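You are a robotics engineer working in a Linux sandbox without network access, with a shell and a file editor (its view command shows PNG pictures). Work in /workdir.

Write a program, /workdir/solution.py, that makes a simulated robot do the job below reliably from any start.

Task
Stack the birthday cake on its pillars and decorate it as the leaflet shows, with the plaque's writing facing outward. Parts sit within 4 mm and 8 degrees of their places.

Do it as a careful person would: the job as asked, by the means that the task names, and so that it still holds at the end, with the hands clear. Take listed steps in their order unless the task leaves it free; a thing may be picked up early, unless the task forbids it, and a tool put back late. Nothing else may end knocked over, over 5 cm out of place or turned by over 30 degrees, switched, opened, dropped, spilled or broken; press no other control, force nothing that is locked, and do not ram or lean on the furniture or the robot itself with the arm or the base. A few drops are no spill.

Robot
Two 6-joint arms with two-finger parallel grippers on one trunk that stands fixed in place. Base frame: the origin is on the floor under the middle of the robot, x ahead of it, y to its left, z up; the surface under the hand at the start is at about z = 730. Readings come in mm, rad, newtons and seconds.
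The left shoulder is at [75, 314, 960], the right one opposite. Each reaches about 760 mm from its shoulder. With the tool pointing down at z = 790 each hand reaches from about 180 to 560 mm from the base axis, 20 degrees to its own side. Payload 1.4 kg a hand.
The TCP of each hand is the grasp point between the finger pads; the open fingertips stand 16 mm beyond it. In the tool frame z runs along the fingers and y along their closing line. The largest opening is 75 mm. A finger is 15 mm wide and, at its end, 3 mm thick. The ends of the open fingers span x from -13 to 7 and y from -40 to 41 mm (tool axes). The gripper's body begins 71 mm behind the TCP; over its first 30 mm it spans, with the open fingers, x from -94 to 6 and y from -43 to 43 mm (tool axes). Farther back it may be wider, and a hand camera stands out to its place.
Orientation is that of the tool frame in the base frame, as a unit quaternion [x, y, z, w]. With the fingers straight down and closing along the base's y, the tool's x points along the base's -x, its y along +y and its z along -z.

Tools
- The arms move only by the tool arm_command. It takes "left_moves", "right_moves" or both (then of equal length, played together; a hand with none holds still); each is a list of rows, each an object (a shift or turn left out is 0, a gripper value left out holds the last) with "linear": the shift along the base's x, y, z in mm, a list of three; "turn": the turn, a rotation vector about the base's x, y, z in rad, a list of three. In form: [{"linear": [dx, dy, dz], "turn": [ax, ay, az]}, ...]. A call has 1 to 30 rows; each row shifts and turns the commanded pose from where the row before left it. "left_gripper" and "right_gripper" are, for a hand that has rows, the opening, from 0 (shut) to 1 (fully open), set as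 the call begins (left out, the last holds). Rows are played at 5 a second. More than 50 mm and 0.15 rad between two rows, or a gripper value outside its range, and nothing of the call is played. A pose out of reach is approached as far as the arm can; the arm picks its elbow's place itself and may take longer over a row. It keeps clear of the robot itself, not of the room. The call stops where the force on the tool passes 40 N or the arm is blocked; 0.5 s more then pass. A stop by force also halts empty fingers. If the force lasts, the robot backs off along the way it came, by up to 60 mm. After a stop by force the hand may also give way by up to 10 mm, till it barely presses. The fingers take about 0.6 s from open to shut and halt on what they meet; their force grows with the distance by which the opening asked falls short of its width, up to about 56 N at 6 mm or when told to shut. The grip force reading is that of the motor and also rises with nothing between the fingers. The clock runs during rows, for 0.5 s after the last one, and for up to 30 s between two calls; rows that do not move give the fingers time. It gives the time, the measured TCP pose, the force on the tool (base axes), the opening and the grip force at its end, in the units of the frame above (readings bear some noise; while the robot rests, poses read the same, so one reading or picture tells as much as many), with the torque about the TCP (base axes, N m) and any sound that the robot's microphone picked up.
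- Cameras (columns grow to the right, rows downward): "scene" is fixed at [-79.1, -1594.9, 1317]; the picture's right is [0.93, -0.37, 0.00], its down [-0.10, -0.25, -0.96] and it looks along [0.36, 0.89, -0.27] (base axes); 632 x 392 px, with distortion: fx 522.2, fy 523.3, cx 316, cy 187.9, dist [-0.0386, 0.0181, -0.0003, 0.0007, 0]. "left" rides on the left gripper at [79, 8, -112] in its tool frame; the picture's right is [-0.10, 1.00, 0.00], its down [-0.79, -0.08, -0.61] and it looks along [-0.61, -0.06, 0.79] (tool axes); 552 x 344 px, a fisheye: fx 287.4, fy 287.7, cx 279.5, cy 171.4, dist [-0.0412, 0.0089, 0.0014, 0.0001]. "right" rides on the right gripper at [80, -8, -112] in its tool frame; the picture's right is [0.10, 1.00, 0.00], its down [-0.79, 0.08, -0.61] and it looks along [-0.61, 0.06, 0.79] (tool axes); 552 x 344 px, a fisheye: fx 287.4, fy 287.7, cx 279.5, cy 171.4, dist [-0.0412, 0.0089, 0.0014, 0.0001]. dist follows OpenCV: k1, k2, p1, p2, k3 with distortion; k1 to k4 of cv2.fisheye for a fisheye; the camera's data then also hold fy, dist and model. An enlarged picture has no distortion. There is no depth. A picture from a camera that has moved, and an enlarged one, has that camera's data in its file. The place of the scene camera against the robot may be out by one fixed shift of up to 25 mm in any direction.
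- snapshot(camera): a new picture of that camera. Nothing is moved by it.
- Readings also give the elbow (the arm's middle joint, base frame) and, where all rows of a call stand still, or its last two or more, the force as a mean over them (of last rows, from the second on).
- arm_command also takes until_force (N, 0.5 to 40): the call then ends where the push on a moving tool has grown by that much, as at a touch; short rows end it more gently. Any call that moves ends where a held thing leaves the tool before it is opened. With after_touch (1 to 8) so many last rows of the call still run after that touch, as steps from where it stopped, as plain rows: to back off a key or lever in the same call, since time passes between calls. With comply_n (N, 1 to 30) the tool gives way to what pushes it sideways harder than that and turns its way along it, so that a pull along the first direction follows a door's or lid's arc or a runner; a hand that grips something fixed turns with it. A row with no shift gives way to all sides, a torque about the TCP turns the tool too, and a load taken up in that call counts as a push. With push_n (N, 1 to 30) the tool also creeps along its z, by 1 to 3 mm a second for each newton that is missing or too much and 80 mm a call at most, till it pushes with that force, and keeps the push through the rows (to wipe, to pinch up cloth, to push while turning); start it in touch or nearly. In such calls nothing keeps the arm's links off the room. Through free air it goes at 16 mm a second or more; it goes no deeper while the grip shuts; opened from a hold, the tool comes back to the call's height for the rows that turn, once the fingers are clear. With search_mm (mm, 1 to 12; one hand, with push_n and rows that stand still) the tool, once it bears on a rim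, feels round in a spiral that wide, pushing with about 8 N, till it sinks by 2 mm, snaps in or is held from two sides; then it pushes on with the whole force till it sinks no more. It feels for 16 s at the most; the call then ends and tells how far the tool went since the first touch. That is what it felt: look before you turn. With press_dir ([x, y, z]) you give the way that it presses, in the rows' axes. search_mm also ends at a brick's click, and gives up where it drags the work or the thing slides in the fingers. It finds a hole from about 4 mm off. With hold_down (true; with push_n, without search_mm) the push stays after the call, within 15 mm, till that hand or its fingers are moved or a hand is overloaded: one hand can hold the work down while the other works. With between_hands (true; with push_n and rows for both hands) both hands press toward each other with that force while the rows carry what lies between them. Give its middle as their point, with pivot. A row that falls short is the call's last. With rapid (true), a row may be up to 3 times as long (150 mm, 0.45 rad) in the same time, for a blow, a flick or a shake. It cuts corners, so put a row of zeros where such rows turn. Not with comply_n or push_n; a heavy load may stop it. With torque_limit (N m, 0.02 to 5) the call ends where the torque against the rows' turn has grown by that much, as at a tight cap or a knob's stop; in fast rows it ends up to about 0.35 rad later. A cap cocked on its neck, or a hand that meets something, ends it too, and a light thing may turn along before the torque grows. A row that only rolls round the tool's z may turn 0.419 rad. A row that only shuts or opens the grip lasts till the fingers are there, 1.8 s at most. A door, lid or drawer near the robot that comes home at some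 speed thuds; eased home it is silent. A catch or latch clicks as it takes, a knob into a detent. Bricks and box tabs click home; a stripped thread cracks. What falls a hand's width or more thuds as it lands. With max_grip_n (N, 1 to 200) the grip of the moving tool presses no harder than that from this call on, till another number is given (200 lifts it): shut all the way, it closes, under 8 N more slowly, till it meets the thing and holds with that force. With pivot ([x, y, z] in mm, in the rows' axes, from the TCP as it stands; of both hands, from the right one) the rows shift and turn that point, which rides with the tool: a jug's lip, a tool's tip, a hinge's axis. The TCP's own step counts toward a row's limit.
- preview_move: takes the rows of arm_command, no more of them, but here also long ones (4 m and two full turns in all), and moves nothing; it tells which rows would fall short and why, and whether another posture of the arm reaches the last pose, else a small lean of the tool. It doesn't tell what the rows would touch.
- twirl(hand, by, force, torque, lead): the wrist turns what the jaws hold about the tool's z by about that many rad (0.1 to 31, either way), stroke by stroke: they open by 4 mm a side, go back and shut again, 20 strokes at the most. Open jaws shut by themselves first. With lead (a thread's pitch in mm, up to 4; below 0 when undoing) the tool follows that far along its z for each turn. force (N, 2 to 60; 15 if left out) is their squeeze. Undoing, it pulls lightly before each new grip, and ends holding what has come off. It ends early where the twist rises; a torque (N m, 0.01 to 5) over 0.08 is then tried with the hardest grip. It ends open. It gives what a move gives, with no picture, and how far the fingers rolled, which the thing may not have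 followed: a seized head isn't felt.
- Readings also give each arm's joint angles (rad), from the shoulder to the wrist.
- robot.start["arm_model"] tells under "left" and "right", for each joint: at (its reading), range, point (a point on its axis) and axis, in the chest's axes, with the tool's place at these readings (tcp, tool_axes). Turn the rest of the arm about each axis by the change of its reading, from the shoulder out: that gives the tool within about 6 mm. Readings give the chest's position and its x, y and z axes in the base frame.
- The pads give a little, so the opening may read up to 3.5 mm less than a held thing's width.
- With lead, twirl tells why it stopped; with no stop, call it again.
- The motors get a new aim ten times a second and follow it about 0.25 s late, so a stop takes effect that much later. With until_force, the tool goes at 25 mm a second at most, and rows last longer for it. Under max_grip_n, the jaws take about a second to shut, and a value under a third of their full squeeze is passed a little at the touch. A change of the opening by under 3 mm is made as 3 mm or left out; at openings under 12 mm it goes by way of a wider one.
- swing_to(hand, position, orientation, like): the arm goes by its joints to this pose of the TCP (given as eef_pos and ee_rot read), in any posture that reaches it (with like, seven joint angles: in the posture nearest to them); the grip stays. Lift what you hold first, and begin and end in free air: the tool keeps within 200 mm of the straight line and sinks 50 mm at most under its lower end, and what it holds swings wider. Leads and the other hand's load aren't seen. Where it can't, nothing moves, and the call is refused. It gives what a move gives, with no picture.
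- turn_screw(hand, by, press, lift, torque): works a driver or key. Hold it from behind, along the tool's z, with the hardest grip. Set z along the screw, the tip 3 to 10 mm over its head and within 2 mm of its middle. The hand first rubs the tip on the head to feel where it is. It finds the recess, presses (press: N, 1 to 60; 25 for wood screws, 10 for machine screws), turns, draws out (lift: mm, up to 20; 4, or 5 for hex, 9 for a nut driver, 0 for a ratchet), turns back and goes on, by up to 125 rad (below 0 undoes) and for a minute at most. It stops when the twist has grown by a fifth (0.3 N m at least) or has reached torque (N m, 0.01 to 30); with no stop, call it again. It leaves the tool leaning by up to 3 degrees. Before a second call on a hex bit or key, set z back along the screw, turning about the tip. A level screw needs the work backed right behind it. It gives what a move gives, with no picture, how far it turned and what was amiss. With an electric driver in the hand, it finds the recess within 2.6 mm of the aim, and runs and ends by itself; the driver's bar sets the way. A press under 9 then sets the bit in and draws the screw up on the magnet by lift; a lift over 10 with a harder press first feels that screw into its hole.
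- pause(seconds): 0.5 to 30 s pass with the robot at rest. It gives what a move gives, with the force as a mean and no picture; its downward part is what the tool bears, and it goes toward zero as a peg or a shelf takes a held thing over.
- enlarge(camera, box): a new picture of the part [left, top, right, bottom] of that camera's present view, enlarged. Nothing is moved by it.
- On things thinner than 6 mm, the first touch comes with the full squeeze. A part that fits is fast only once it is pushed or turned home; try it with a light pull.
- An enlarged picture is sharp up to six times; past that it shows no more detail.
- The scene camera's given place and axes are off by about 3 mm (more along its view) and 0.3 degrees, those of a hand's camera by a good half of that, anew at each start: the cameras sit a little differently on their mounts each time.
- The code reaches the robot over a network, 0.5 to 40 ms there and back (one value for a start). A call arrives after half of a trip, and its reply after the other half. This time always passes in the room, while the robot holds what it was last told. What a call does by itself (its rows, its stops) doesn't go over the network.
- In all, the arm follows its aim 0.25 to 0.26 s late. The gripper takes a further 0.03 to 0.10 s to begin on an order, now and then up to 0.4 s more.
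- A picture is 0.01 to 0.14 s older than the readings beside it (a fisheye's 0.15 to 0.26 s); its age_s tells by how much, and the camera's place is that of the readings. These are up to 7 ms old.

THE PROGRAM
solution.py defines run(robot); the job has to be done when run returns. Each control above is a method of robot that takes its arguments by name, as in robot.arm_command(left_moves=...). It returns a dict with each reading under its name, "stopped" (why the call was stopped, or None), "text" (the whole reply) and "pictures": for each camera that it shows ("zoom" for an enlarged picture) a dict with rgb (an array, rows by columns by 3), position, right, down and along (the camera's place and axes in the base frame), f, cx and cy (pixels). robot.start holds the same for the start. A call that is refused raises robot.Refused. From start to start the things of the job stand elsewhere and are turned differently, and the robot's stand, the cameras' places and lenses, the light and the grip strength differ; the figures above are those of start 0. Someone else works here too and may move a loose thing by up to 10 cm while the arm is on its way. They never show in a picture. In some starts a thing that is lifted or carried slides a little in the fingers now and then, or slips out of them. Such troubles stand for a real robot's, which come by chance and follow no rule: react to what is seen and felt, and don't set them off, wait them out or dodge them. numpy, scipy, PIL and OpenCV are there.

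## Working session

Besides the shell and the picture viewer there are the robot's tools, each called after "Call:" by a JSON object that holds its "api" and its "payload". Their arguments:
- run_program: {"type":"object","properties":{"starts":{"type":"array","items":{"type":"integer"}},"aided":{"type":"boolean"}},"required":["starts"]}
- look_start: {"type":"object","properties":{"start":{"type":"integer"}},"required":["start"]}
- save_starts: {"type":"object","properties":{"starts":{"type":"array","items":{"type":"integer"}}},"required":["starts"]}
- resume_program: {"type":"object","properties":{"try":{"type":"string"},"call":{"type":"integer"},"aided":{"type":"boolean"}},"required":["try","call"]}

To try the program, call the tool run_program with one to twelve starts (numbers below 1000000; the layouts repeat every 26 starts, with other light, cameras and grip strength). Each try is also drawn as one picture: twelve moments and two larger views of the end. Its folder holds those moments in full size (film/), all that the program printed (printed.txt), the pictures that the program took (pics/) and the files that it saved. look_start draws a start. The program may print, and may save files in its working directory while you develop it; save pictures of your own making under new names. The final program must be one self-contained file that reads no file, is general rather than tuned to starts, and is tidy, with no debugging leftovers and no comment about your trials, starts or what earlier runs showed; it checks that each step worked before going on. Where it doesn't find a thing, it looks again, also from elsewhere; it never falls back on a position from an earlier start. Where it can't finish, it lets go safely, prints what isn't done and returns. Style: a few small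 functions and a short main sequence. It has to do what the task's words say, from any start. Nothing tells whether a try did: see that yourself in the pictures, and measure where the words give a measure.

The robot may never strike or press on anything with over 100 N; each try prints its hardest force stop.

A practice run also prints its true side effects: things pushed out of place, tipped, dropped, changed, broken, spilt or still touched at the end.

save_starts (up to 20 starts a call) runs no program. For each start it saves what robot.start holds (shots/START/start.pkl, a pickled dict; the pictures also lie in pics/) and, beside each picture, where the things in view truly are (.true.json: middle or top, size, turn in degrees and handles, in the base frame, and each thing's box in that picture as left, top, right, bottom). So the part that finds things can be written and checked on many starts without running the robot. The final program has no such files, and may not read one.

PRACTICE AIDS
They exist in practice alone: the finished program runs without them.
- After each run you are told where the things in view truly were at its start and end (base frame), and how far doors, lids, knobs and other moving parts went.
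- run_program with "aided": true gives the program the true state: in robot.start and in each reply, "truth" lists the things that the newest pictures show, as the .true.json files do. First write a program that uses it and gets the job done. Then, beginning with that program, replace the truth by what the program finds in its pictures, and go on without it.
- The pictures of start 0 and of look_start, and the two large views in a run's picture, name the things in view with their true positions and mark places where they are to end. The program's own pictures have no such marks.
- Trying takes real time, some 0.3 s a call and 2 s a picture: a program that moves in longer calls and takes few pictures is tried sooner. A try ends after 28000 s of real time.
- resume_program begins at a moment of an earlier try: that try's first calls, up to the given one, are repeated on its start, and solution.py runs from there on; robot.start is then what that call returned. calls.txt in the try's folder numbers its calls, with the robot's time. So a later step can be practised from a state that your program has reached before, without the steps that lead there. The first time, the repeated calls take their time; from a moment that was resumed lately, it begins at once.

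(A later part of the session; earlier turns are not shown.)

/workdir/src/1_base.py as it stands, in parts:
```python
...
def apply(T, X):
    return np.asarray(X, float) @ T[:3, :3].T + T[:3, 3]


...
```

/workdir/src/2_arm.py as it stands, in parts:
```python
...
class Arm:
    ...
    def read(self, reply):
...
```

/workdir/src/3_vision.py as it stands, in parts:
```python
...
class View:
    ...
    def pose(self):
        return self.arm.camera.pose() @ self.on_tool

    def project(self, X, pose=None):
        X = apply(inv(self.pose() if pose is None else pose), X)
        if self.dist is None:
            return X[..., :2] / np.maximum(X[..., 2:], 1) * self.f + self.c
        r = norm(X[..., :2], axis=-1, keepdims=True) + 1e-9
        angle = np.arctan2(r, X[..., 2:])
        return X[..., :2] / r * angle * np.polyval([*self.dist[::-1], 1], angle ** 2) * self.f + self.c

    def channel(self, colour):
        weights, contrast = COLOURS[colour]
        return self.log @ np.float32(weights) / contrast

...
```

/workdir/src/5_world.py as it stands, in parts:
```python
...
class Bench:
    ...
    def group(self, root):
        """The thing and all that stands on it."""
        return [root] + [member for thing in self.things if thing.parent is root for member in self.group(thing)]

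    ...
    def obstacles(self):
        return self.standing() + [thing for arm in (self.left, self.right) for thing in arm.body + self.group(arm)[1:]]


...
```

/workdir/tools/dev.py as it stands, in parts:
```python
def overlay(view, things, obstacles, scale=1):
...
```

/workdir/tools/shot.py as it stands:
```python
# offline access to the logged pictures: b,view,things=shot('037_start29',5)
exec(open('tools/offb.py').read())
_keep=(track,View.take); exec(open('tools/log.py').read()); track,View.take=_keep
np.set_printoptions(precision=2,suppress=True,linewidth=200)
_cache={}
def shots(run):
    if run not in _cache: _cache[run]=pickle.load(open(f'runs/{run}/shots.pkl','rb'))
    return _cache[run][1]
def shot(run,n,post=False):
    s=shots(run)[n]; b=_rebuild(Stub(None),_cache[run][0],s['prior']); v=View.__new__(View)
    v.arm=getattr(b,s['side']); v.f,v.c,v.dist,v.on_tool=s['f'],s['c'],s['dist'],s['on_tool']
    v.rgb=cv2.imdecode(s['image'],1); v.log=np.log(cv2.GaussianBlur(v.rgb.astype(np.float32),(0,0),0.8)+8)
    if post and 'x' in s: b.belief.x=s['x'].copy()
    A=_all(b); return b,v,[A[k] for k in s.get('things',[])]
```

View /workdir/view/m1.png

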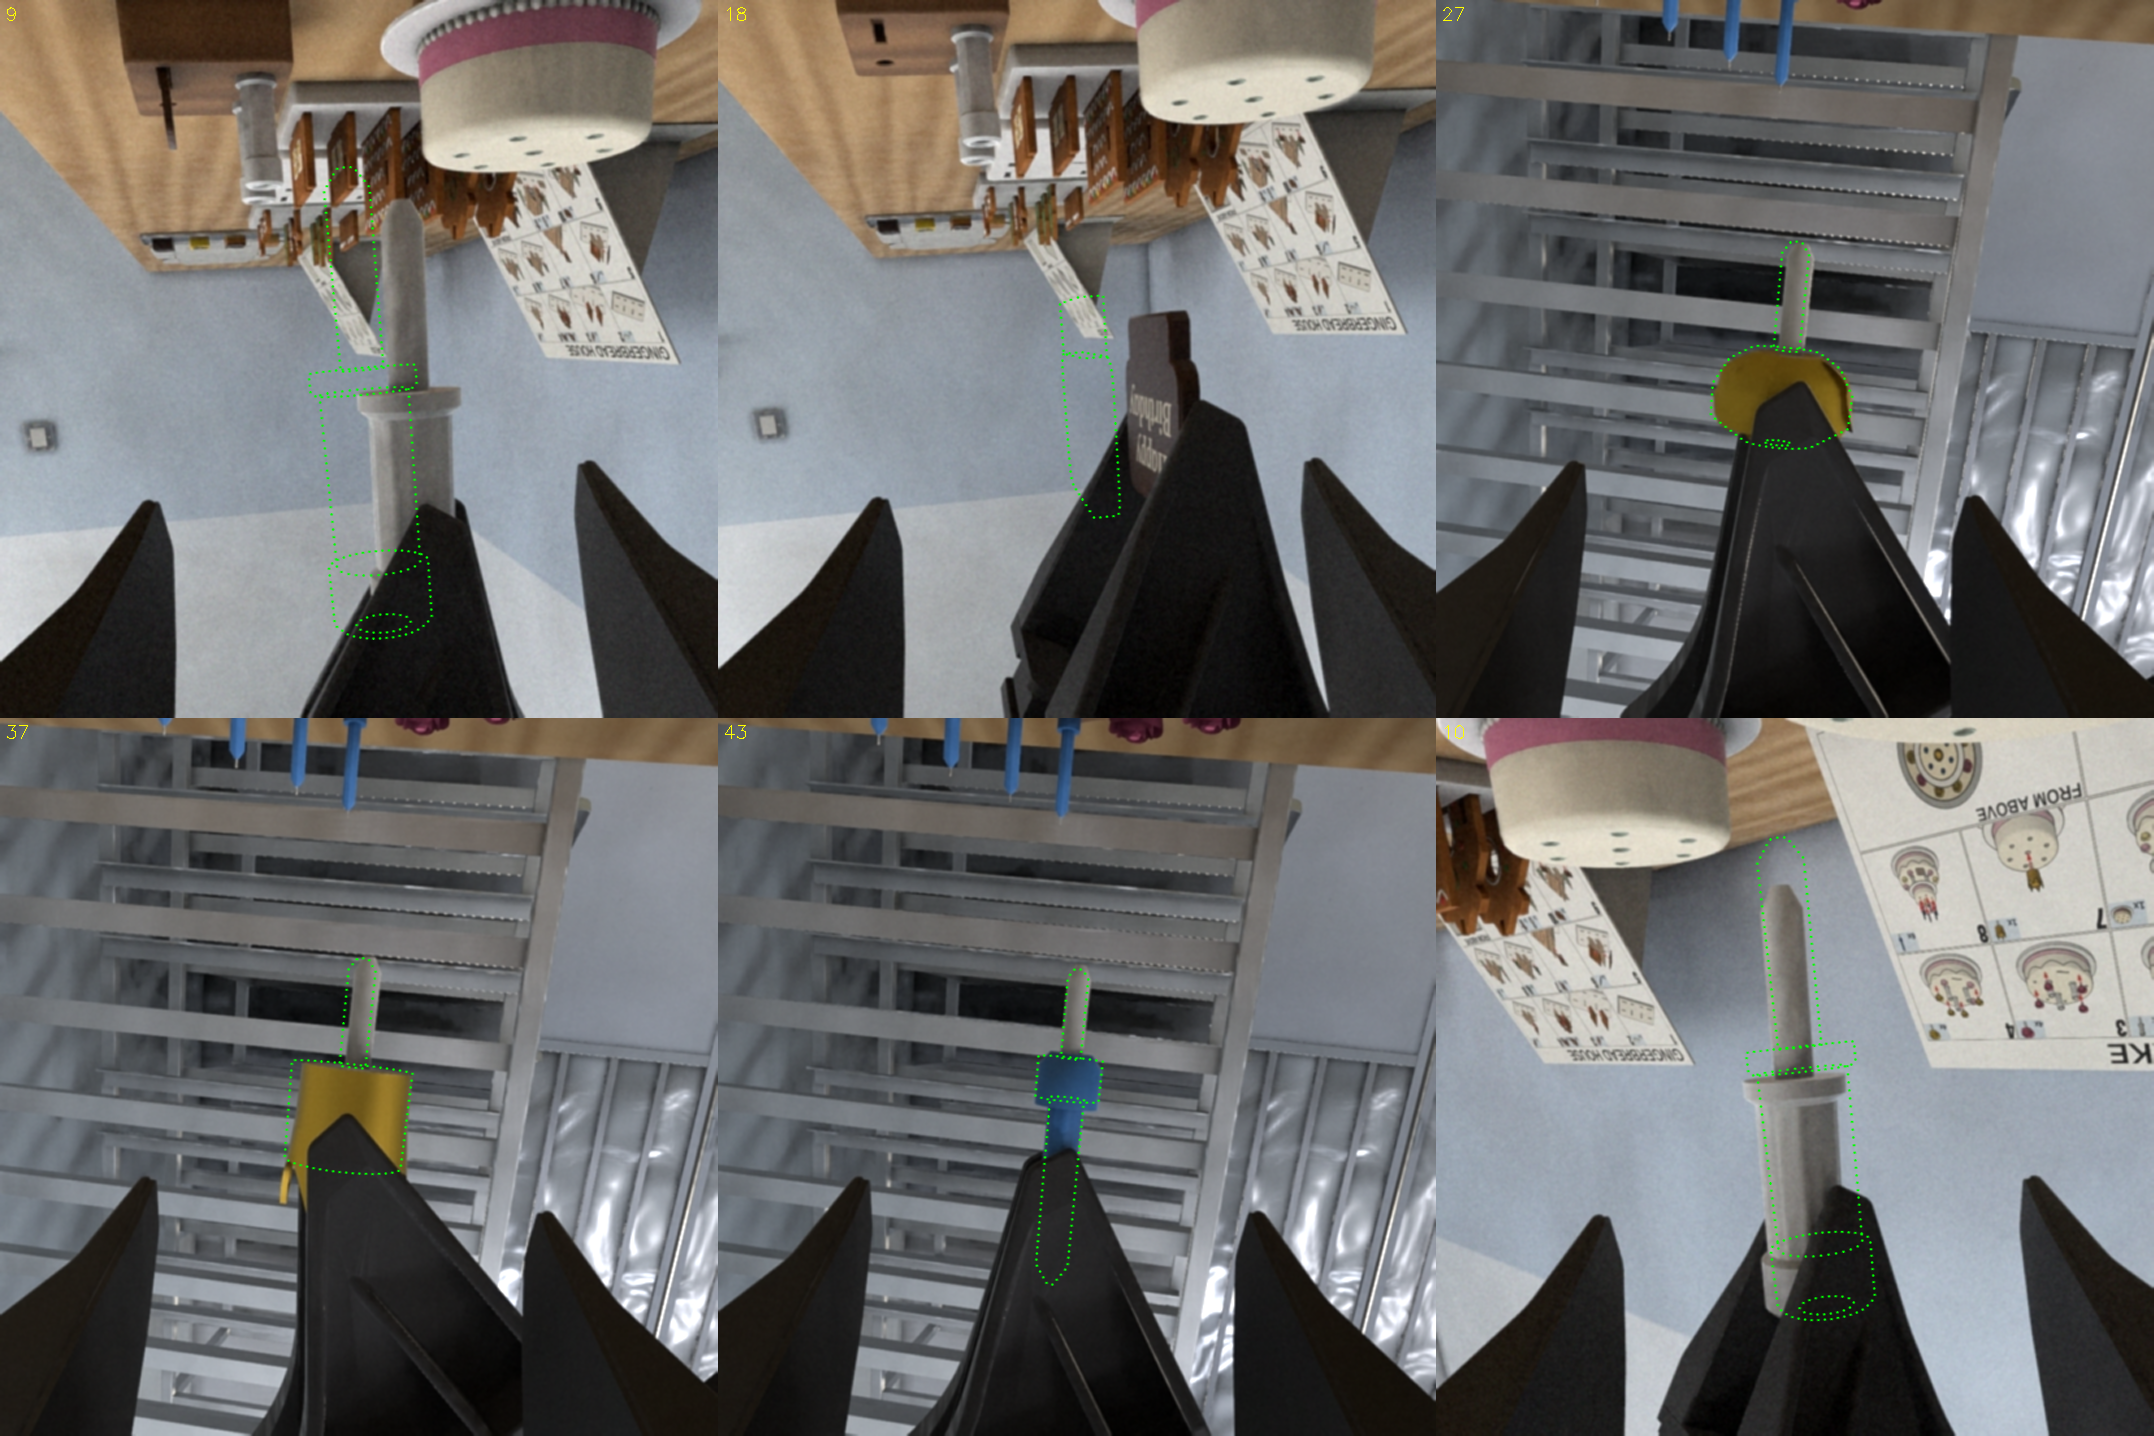

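```bash
cd /workdir; cat > /tmp/v.py <<'E'
exec(open('tools/shot.py').read())
rows=[]
for run,ns in (('038_start33',(11,12)),('038_start29',(11,14))):
  ims=[]
  for n in ns:
    b,v,th=shot(run,n,True); held=[t for a in (b.left,b.right) for t in b.group(a)[1:]]
    c=np.int32(v.project(apply(held[0].pose(),[0,0,-15]))); h=int(40*v.f[0]/170)
    crop=lambda im: cv2.resize(cv2.getRectSubPix(im,(h,2*h),tuple(map(float,c))),(280,560),interpolation=cv2.INTER_CUBIC)
    g=lambda ch,k: cv2.cvtColor(np.uint8(np.clip(128+k*(ch-np.median(ch)),0,255)),cv2.COLOR_GRAY2BGR)
    ims+=[crop(overlay(v,th,b.obstacles())),crop(g(v.channel('white'),100)),crop(g(v.channel('light'),60))]
  rows.append(np.hstack(ims))
cv2.imwrite('view/m1.png',np.vstack(rows))
E
python3 /tmp/v.py
```

```text
(no output)
```

View /workdir/view/m1.png

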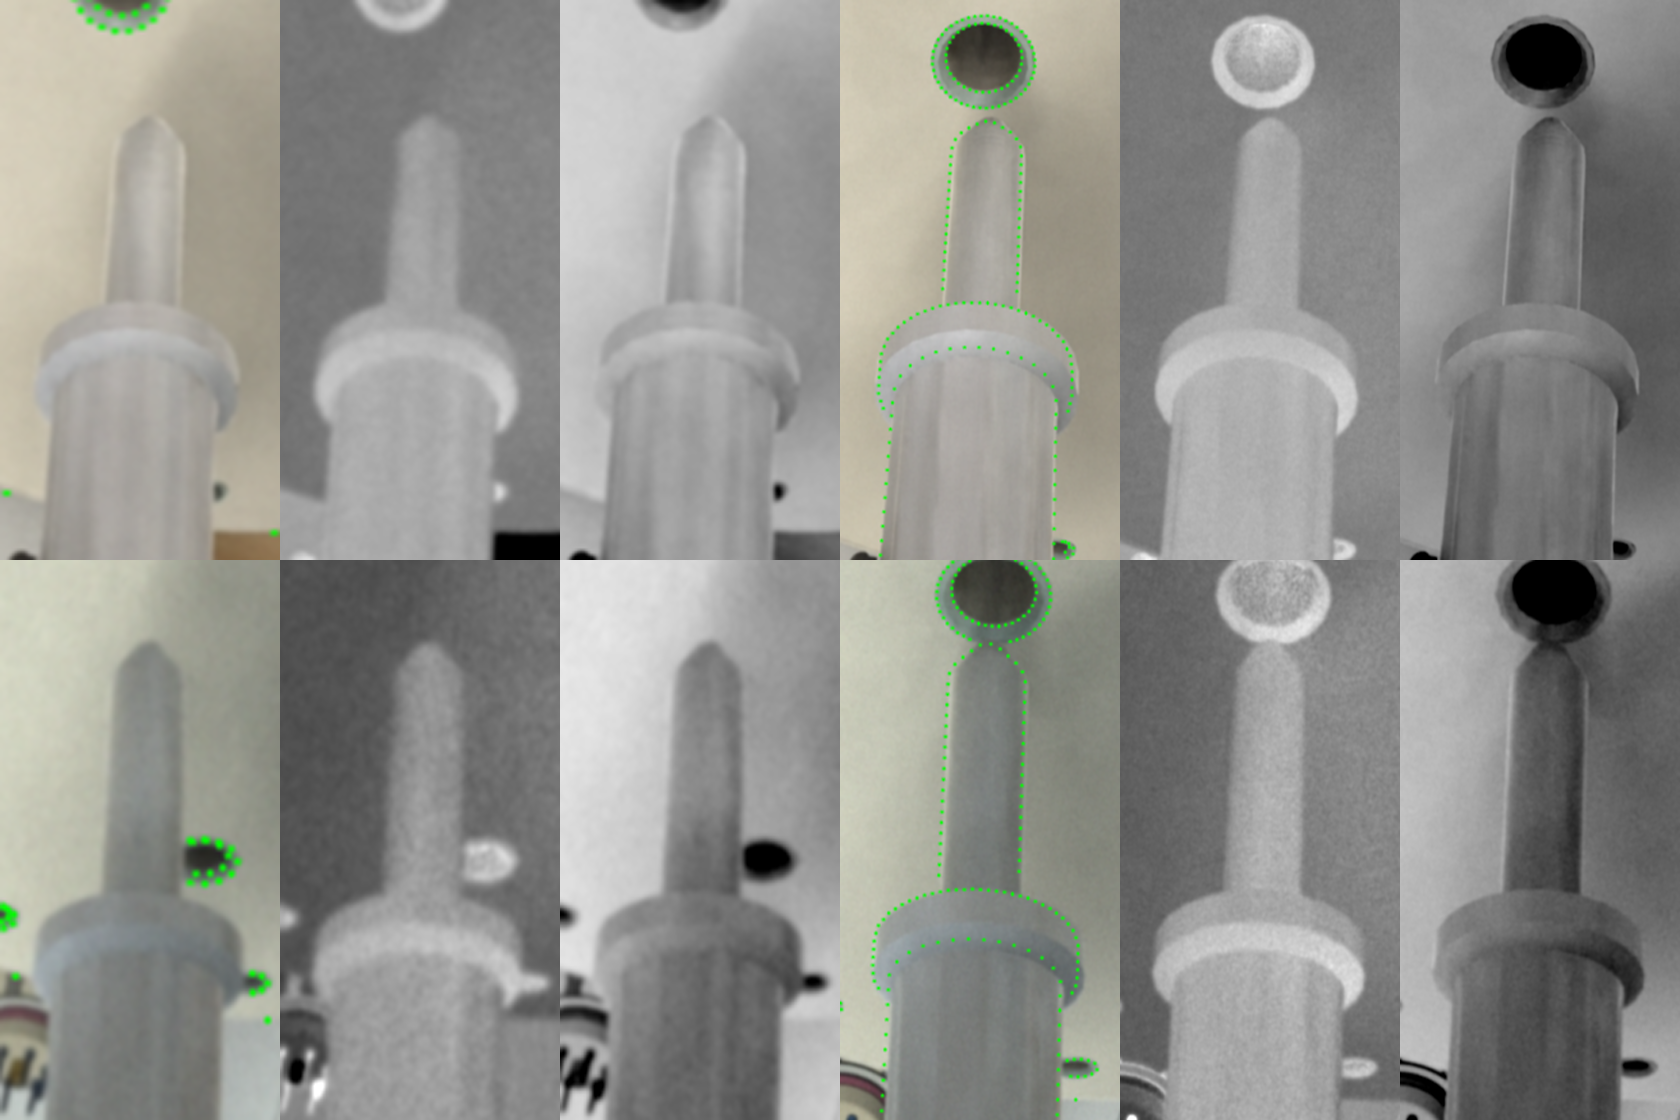

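```bash
cd /workdir; ls; wc -l src/*.py tools/*.py; cat build.sh; cat src/1_base.py src/2_arm.py
```

```text
build.sh
pics
runs
shots
solution.py
src
start0
tools
view
  181 src/1_base.py
  236 src/2_arm.py
  229 src/3_vision.py
   79 src/4_models.py
  145 src/5_world.py
  150 src/6_parts.py
   51 src/7_slide.py
   57 tools/ba.py
   29 tools/base.py
    8 tools/dev.py
   39 tools/errm.py
   11 tools/hy.py
   35 tools/kin.py
   57 tools/log.py
   13 tools/mont.py
   14 tools/off.py
   53 tools/offb.py
   15 tools/plot.py
   17 tools/raw.py
    8 tools/replay.py
    8 tools/res.py
   35 tools/shape.py
   14 tools/shot.py
   29 tools/t_cake.py
   16 tools/tab.py
   51 tools/vis.py
 1580 total
#!/bin/bash
# build.sh [extra files]: joins the sources into solution.py
cat src/[1-9]_*.py "$@" > solution.py
import collections
import contextlib
import itertools

import cv2
import numpy as np
from scipy import ndimage
from scipy.spatial import ConvexHull
from scipy.spatial.transform import Rotation

UP = np.array([0.0, 0.0, 1.0])
inv, norm = np.linalg.inv, np.linalg.norm


class Trouble(Exception):
    """A step did not work."""


# ---------------------------------------------------------------- geometry

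def rot(vector):
    return cv2.Rodrigues(np.asarray(vector, float))[0]


def rotvec(R):
    return Rotation.from_matrix(R).as_rotvec()


def frame(p=(0, 0, 0), R=np.eye(3)):
    T = np.eye(4)
    T[:3, :3], T[:3, 3] = R, p
    return T


def apply(T, X):
    return np.asarray(X, float) @ T[:3, :3].T + T[:3, 3]


def polar(radius, degrees, z=0.0):
    return np.array([radius * np.cos(np.radians(degrees)), radius * np.sin(np.radians(degrees)), z])


def bearing(vector):
    return np.degrees(np.arctan2(vector[1], vector[0]))


def turned(degrees):
    return rot(UP * np.radians(degrees))


def pointing(azimuth, pitch, roll=0.0):
    """Tool axes: fingers pitched up from straight down toward the azimuth (degrees)."""
    return Rotation.from_euler("ZYZ", [azimuth, 180 - pitch, roll], degrees=True).as_matrix()


def raised(T, height):
    return frame(UP * height) @ T


def between(A, B, s):
    return frame(A[:3, 3] + s * (B[:3, 3] - A[:3, 3]), rot(s * rotvec(B[:3, :3] @ A[:3, :3].T)) @ A[:3, :3])


def glide(A, B, step):
    """Poses from A to B, at most `step` mm apart."""
    return [between(A, B, s) for s in np.linspace(0, 1, max(4, int(norm(A[:3, 3] - B[:3, 3]) / step) + 2))]


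def difference(A, B):
    """Shift and turn that take pose B to pose A."""
    return np.r_[A[:3, 3] - B[:3, 3], rotvec(A[:3, :3] @ B[:3, :3].T)]


class Belief:
    """Kalman state shared by the arms' joint errors and the poses of all things."""

    def __init__(self):
        self.x, self.P = np.zeros(0), np.zeros((0, 0))

    def add(self, sigma):
        index = len(self.x) + np.arange(len(sigma))
        self.x, self.P = np.pad(self.x, (0, len(sigma))), np.pad(self.P, (0, len(sigma)))
        self.reset(index, sigma)
        return index

    def reset(self, index, sigma):
        self.x[index], self.P[index], self.P[:, index] = 0, 0, 0
        self.loosen(index, sigma)

    def loosen(self, index, sigma, keep=np.ones(6)):
        self.x[index] *= keep
        self.P[index] *= keep[:, None]
        self.P[:, index] *= keep
        self.P[index, index] += np.square(sigma)

    def save(self):
        return self.x.copy(), self.P.copy()

    def restore(self, state):
        self.x, self.P = state[0].copy(), state[1].copy()

    def update(self, prior, H, residual, weight):
        """One pass of an iterated update; `prior` is the state before the first pass."""
        x, P = prior
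        self.P = np.linalg.solve(np.eye(len(x)) + P @ (H.T * weight) @ H, P)
        self.x = x + self.P @ (H.T @ (weight * (residual + H @ (self.x - x))))


class Solid:
    """A convex piece of a thing. Its colour tells its outline in a picture, true to `sigma` mm."""

    def __init__(self, points, colour=None, sigma=0.3):
        self.points, self.colour, self.sigma = np.asarray(points, float), colour, sigma
        self.centre = self.points.mean(0)
        self.radius = norm(self.points - self.centre, axis=1).max()
        self.planes = None
        if np.ptp(self.points, axis=0).min() > 0:
            self.planes = np.unique(ConvexHull(self.points).equations.round(4), axis=0)

    def distance(self, X):
        return (X @ self.planes[:, :3].T + self.planes[:, 3]).max(-1)

    def hides(self, eye, X, margin):
        """Which sight lines from the eye to the points X pass through this solid?"""
        length = norm(X - eye, axis=1)
        start = self.planes[:, :3] @ eye + self.planes[:, 3] - margin
        slope = (X - eye) @ self.planes[:, :3].T / length[:, None] + 1e-12
        enter = np.where(slope < 0, -start / slope, 0).max(1)
        leave = np.where(slope > 0, -start / slope, np.inf).min(1)
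        return (enter < leave) & (leave > 0) & (enter < length - 4 * margin)


def lathe(profile, centre=(0, 0, 0)):
    """Points of a round body from (height, radius) pairs."""
    angles = np.linspace(0, 360, 20 + int(max(r for _, r in profile) / 2), endpoint=False)
    rings = [ring for a, b in zip(profile, profile[1:]) for ring in np.linspace(a, b, int(abs(a[0] - b[0]) / 20) + 2)[1:]]
    return np.array([polar(r, a, z) + centre for z, r in profile[:1] + rings for a in angles])


def box(x, y, z):
    return np.array(list(itertools.product(x, y, z)), float)


def wire(*corners):
    """Points along the edges of the convex body with these corners."""
    corners = np.concatenate(corners)
    edges = {pair for face in ConvexHull(corners).simplices for pair in itertools.combinations(sorted(face), 2)}
    return np.concatenate([np.linspace(corners[a], corners[b], int(norm(corners[a] - corners[b]) / 12) + 2) for a, b in edges])


class Thing:
    """A rigid body whose pose on its parent (a thing, an arm or the room) is part of the belief.

    Its marks (point, colour, radius) are the spots by which it is found in a picture.
    """

    def __init__(self, belief, name, solids=(), marks=()):
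        self.belief, self.name, self.solids, self.marks = belief, name, list(solids), list(marks)
        self.index = belief.add([0] * 6)
        self.parent, self.base = None, np.eye(4)

    def put(self, parent, base, sigma):
        self.parent, self.base = parent, base
        self.belief.reset(self.index, sigma)
        return self

    def local(self):
        x = self.belief.x[self.index]
        return self.base @ frame(x[:3], rot(x[3:]))

    def pose(self):
        return self.parent.pose() @ self.local() if self.parent else self.local()

    def twists(self):
        """How each state moves the body: velocity at the base origin above, spin below."""
        J = self.parent.twists() if self.parent else np.zeros((6, len(self.belief.x)))
        T = self.pose()
        axes = (T @ inv(self.local()) @ self.base)[:3, :3]
        J[:3, self.index[:3]], J[3:, self.index[3:]] = axes, axes
        J[:3, self.index[3:]] = np.cross(T[:3, 3], axes.T).T
        return J


# ---------------------------------------------------------------- arms

def finger(side):
    tip, knee = box([-9, 4], [0, 3], [16.5]), box([-35], [0, 14], [-25])
    pieces = wire(tip, knee, box([-35, 7], [0, 27], [-55])), wire(knee, box([-94, 7], [0, 27], [-55, -71]))
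    return [Solid(piece * [1, side, 1]) for piece in pieces]


def palm():
    return [Solid(wire(box([-94, 6], [-45, 45], [-60, -101]))), Solid(lathe([(-101, 36), (-205, 38)], (-44, 0, 0)))]


def camera_on_stalk():
    return [Solid(wire(box([-10], [-10, 10], [-122, -145]), box([72, 108], [-25, 25], [-113, -147])))]


class Arm:
    """One arm. Its poses are true ones: the readings plus the joint errors that the pictures show."""

    OFFSET = np.array([14, 55, 55, 55, 35, 40]) / 1000
    STIFFNESS = np.array([80, 80, 80, 10, 10, 10]) * 1000
    DRIFT = np.array([4, 4, 5, 7, 7, 8]) / 1000
    NOISE = np.array([2, 4, 6.5, 3.8, 3.5, 3.5]) / 1000
    USED = [0, 1, 3, 4, 5, 6]

    def __init__(self, robot, side, belief):
        self.robot, self.side, self.belief = robot, side, belief
        model, chest = robot.start["arm_model"][side], np.array(robot.start["chest position"])
        self.zero, self.range, self.points, self.axes = (np.array(model[key])[self.USED]
                                                         for key in ("at", "range", "point", "axis"))
        self.points, self.axes = self.points + chest, self.axes / norm(self.axes, axis=1)[:, None]
        self.rest = frame(model["tcp"] + chest, Rotation.from_matrix(np.array(model["tool_axes"]).T).as_matrix())
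        self.offset, self.drift = belief.add(self.OFFSET), belief.add(self.DRIFT)
        H = np.zeros((3, len(belief.x)))
        H[:, self.offset] = self.jacobian(self.zero)[:3]
        belief.update(belief.save(), H, np.zeros(3), np.full(3, 1 / 5 ** 2))  # the fingertips are read to a few mm
        self.camera = Thing(belief, "camera", camera_on_stalk()).put(self, np.eye(4), [1.2] * 3 + [0.002] * 3)
        self.body = [Thing(belief, "hand", solids).put(self, np.eye(4), [0] * 6)
                     for solids in (finger(1), finger(-1), palm())]
        self.sag, self.way, self.play = np.zeros(6), np.zeros(6), np.array([7.5, 25, 17, 17, 14, 15]) / 1000
        self.q = self.zero
        self.read(robot.start)
        self.synchronise()

    def chain(self, q):
        R, t, points, axes = np.eye(3), np.zeros(3), [], []
        for point, axis, angle in zip(self.points, self.axes, q - self.zero):
            points.append(R @ point + t)
            axes.append(R @ axis)
            turn = rot(axis * angle)
            t, R = t + R @ (point - turn @ point), R @ turn
        return frame(t, R) @ self.rest, np.array(points), np.array(axes)

    def fk(self, q):
        return self.chain(q)[0]

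    def jacobian(self, q, at=None):
        T, points, axes = self.chain(q)
        return np.r_[np.cross(axes, (T[:3, 3] if at is None else at) - points).T, axes.T]

    def error(self):
        return self.belief.x[self.offset] + self.belief.x[self.drift]

    def pose(self):
        return self.fk(self.q + self.error())

    def twists(self):
        J = np.zeros((6, len(self.belief.x)))
        J[:, self.offset] = J[:, self.drift] = self.jacobian(self.q + self.error(), np.zeros(3))
        return J

    def joints(self, T, seed=None):
        """The joint readings that put the tool at T, or None if it is out of reach."""
        weight, error = np.array([1, 1, 1, 200, 200, 200]), self.error()
        q = self.q if seed is None else seed
        for _ in range(25):
            miss = weight * difference(T, self.fk(q + error))
            if norm(miss) < 0.05:
                return q if np.all((q > self.range[:, 0] + 0.06) & (q < self.range[:, 1] - 0.06)) and q[2] < 2.7 else None
            J = weight[:, None] * self.jacobian(q + error)
            step = np.linalg.solve(J.T @ J + 10 * np.eye(6), J.T @ miss)
            q = q + step * min(1, 0.4 / np.abs(step).max())
            q[2] = max(q[2], 0.45)
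        return None

    def posture(self, T):
        """The joint readings for T, wherever the arm is now."""
        tilt = np.arccos(-T[2, 2])
        roll = np.arctan2(T[2, 1], -T[2, 0]) if tilt > 1.2 else 0
        return self.joints(T, np.array([np.radians(self.azimuth(T[:3, 3])), 0.6 + tilt / 4, 1.3, 1.2 - 1.4 * tilt, 1.57, -roll]))

    def read(self, reply):
        get = lambda key: np.array(reply[f"{self.side}_{key}"])
        q, weight = get("joint angles")[self.USED], np.array([4, 4, 4, 700, 700, 700])
        miss = difference(frame(get("eef_pos"), Rotation.from_quat(get("ee_rot")).as_matrix()), self.fk(q))
        J = weight[:, None] * self.jacobian(q)
        q = q + np.linalg.solve(J.T @ J + 1e6 * np.eye(6), J.T @ (weight * miss))
        keep = np.exp(-np.abs(q - self.q) / 0.2)
        self.belief.loosen(self.drift, self.DRIFT * np.sqrt(1 - keep ** 2), keep)
        self.q, self.width, self.force = q, float(get("gripper_width")), get("wrist_force")
        self.body[0].base, self.body[1].base = frame([0, self.width / 2, 0]), frame([0, -self.width / 2, 0])

    def azimuth(self, point):
        """The direction from this arm's base to the point, in degrees."""
        return bearing(point - self.points[0])

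    def synchronise(self):
        """Make the commanded pose the present one."""
        self.command, T = self.q, self.fk(self.q)
        with contextlib.suppress(self.robot.Refused):
            self.read(self.robot.swing_to(hand=self.side, position=T[:3, 3].tolist(),
                                          orientation=Rotation.from_matrix(T[:3, :3]).as_quat().tolist()))

    def follow(self, path, learn=True):
        """Lead the joints through a path, each one ahead by its friction's dead band, which is learnt.

        A joint that is to stay is told the middle of its band, where no noise stirs it.
        """
        commands, last, lag, start = [], self.q, self.command - self.q, self.q
        for q in path:
            self.way = np.sign(q - last) * (np.abs(q - last) > 3e-4)
            new = self.sag + self.way * self.play
            if np.abs(new - lag).max() > 0.01:
                commands.append(last + lag + 0.8 * (new - lag))
            commands.append(q + new)
            last, lag = q, new
        drive({self: commands + commands[-1:] * 2})
        if learn:
            surprise = np.clip(path[-1] - self.q, -0.012, 0.012) * np.abs(self.way)
            pulled = (self.way * (self.q - start) > 0.002) | (self.way * surprise > 0)
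            self.sag = self.sag + 0.2 * surprise * pulled
            self.play = self.play + 0.12 * self.way * surprise * pulled

    def line(self, poses, step, q=None):
        """Joint readings along straight lines through the poses, or None if that is out of reach."""
        q = self.q if q is None else q
        path, T = [], self.fk(q + self.error())
        for goal in poses:
            gap = difference(goal, T)
            n = int(max(norm(gap[:3]) / step, norm(gap[3:]) / 0.12)) + 1
            for s in np.arange(1, n + 1) / n:
                q = self.joints(between(T, goal, s), q)
                if q is None:
                    return None
                path.append(q)
            T = goal
        return path

    def move(self, *poses, step=35.0, learn=True):
        path = self.line(poses, step)
        if path is None:
            raise Trouble(f"the {self.side} arm cannot reach")
        if len(path) > 1:
            path.insert(-1, 0.25 * path[-2] + 0.75 * path[-1])
        self.follow(path, learn)

    def slant(self, point):
        """The way in which a point rises when only the shoulder turns, per mm of height."""
        way = self.jacobian(self.q + self.error(), point)[:3, 1]
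        return way / way[2]

    def nudge(self, goal, point, learn=True):
        """One fine step toward the goal, by those joints that gain more than their scatter costs.

        `point` (tool frame) is the spot that counts. Returns False if no step would help.
        """
        T, weight = self.pose(), np.diag([1, 1, 0.4, 40, 40, 30])
        weight[:2, 2] = -self.slant(apply(T, point))[:2]
        miss = difference(goal @ frame(point), T @ frame(point))
        J = weight @ self.jacobian(self.q + self.error(), apply(T, point))
        scatter, best = (self.NOISE * norm(J, axis=0)) ** 2, (norm(weight @ miss) ** 2, np.zeros(6))
        for used in itertools.product([0, 1], repeat=6):
            step = np.linalg.solve((J * used).T @ (J * used) + 60 * np.eye(6), (J * used).T @ weight @ miss)
            cost = norm(J @ step - weight @ miss) ** 2 + scatter @ used
            if cost < best[0] - 1e-6:
                best = cost, step
        if best[1].any():
            n = int(norm(miss[:3]) / 4) + 1
            self.follow([self.q + best[1] * k / n for k in range(1, n + 1)], learn)
        return best[1].any()

    def settle(self, goal, point=(0, 0, 0), tries=4):
        """Nudge until no step would help. Returns False if none was needed."""
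        return sum(1 for _ in itertools.takewhile(lambda _: self.nudge(goal, point), range(tries))) > 0

    def strained(self, poses, point, force):
        """Commands that take the tool through the poses while it exerts the force at that point of it."""
        q, commands = self.joints(poses[0]), []
        for T in poses:
            last, q = q, None if q is None else self.joints(T, q)
            if q is None:
                raise Trouble(f"the {self.side} arm cannot reach")
            self.way = np.clip(self.way + (q - last) / 0.005, -1, 1)
            J = self.jacobian(q + self.error(), apply(T, point))[:3]
            commands.append(q + self.sag + self.way * self.play + J.T @ force / self.STIFFNESS)
        fading = np.clip(1 - np.arange(1, len(poses) + 1) / min(4, len(poses)), 0, 1)
        commands = commands + np.outer(fading, self.command - commands[0])
        return [*commands, commands[-1], commands[-1]]

    def haul(self, start, goal, point, force, step=5.0):
        drive({self: self.strained(glide(start, goal, step), point, force)})

    def relax(self):
        self.way = np.zeros(6)
        self.haul(self.pose(), self.pose(), np.zeros(3), np.zeros(3))

    def load(self, point):
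        """The force with which the tool pushes at that point of it, told by how far the joints trail."""
        J = self.jacobian(self.q + self.error(), apply(self.pose(), point))[:3]
        trail = self.command - self.q - self.sag - self.way * self.play
        return np.linalg.lstsq((J / self.STIFFNESS / self.play).T, trail / self.play)[0]

    def grip(self, width, force=200):
        drive({self: [self.command] * 4}, **{f"{self.side}_gripper": min(width / 75, 1.0)}, max_grip_n=force)


def drive(plans, **options):
    """Play the joint commands planned for one arm, or for both in step."""
    rows = []
    for commands in zip(*plans.values()):
        steps = np.array([difference(arm.fk(q), arm.fk(arm.command)) for arm, q in zip(plans, commands)])
        n = int(max(norm(steps[:, :3], axis=1).max() / 49, norm(steps[:, 3:], axis=1).max() / 0.145)) + 1
        rows += [[{"linear": step[:3], "turn": step[3:]} for step in (steps / n).tolist()]] * n
        for arm, q in zip(plans, commands):
            arm.command = q
    for start in range(0, len(rows), 30):
        moves = {f"{arm.side}_moves": [row[k] for row in rows[start:start + 30]] for k, arm in enumerate(plans)}
        reply = arm.robot.arm_command(**moves, **options)
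        for arm in plans:
            arm.read(reply)
        if reply["stopped"] or "out of reach" in reply["text"]:
            for arm in plans:
                arm.synchronise()
            raise Trouble(f"an arm was stopped ({reply['stopped'] or 'out of reach'})")
```

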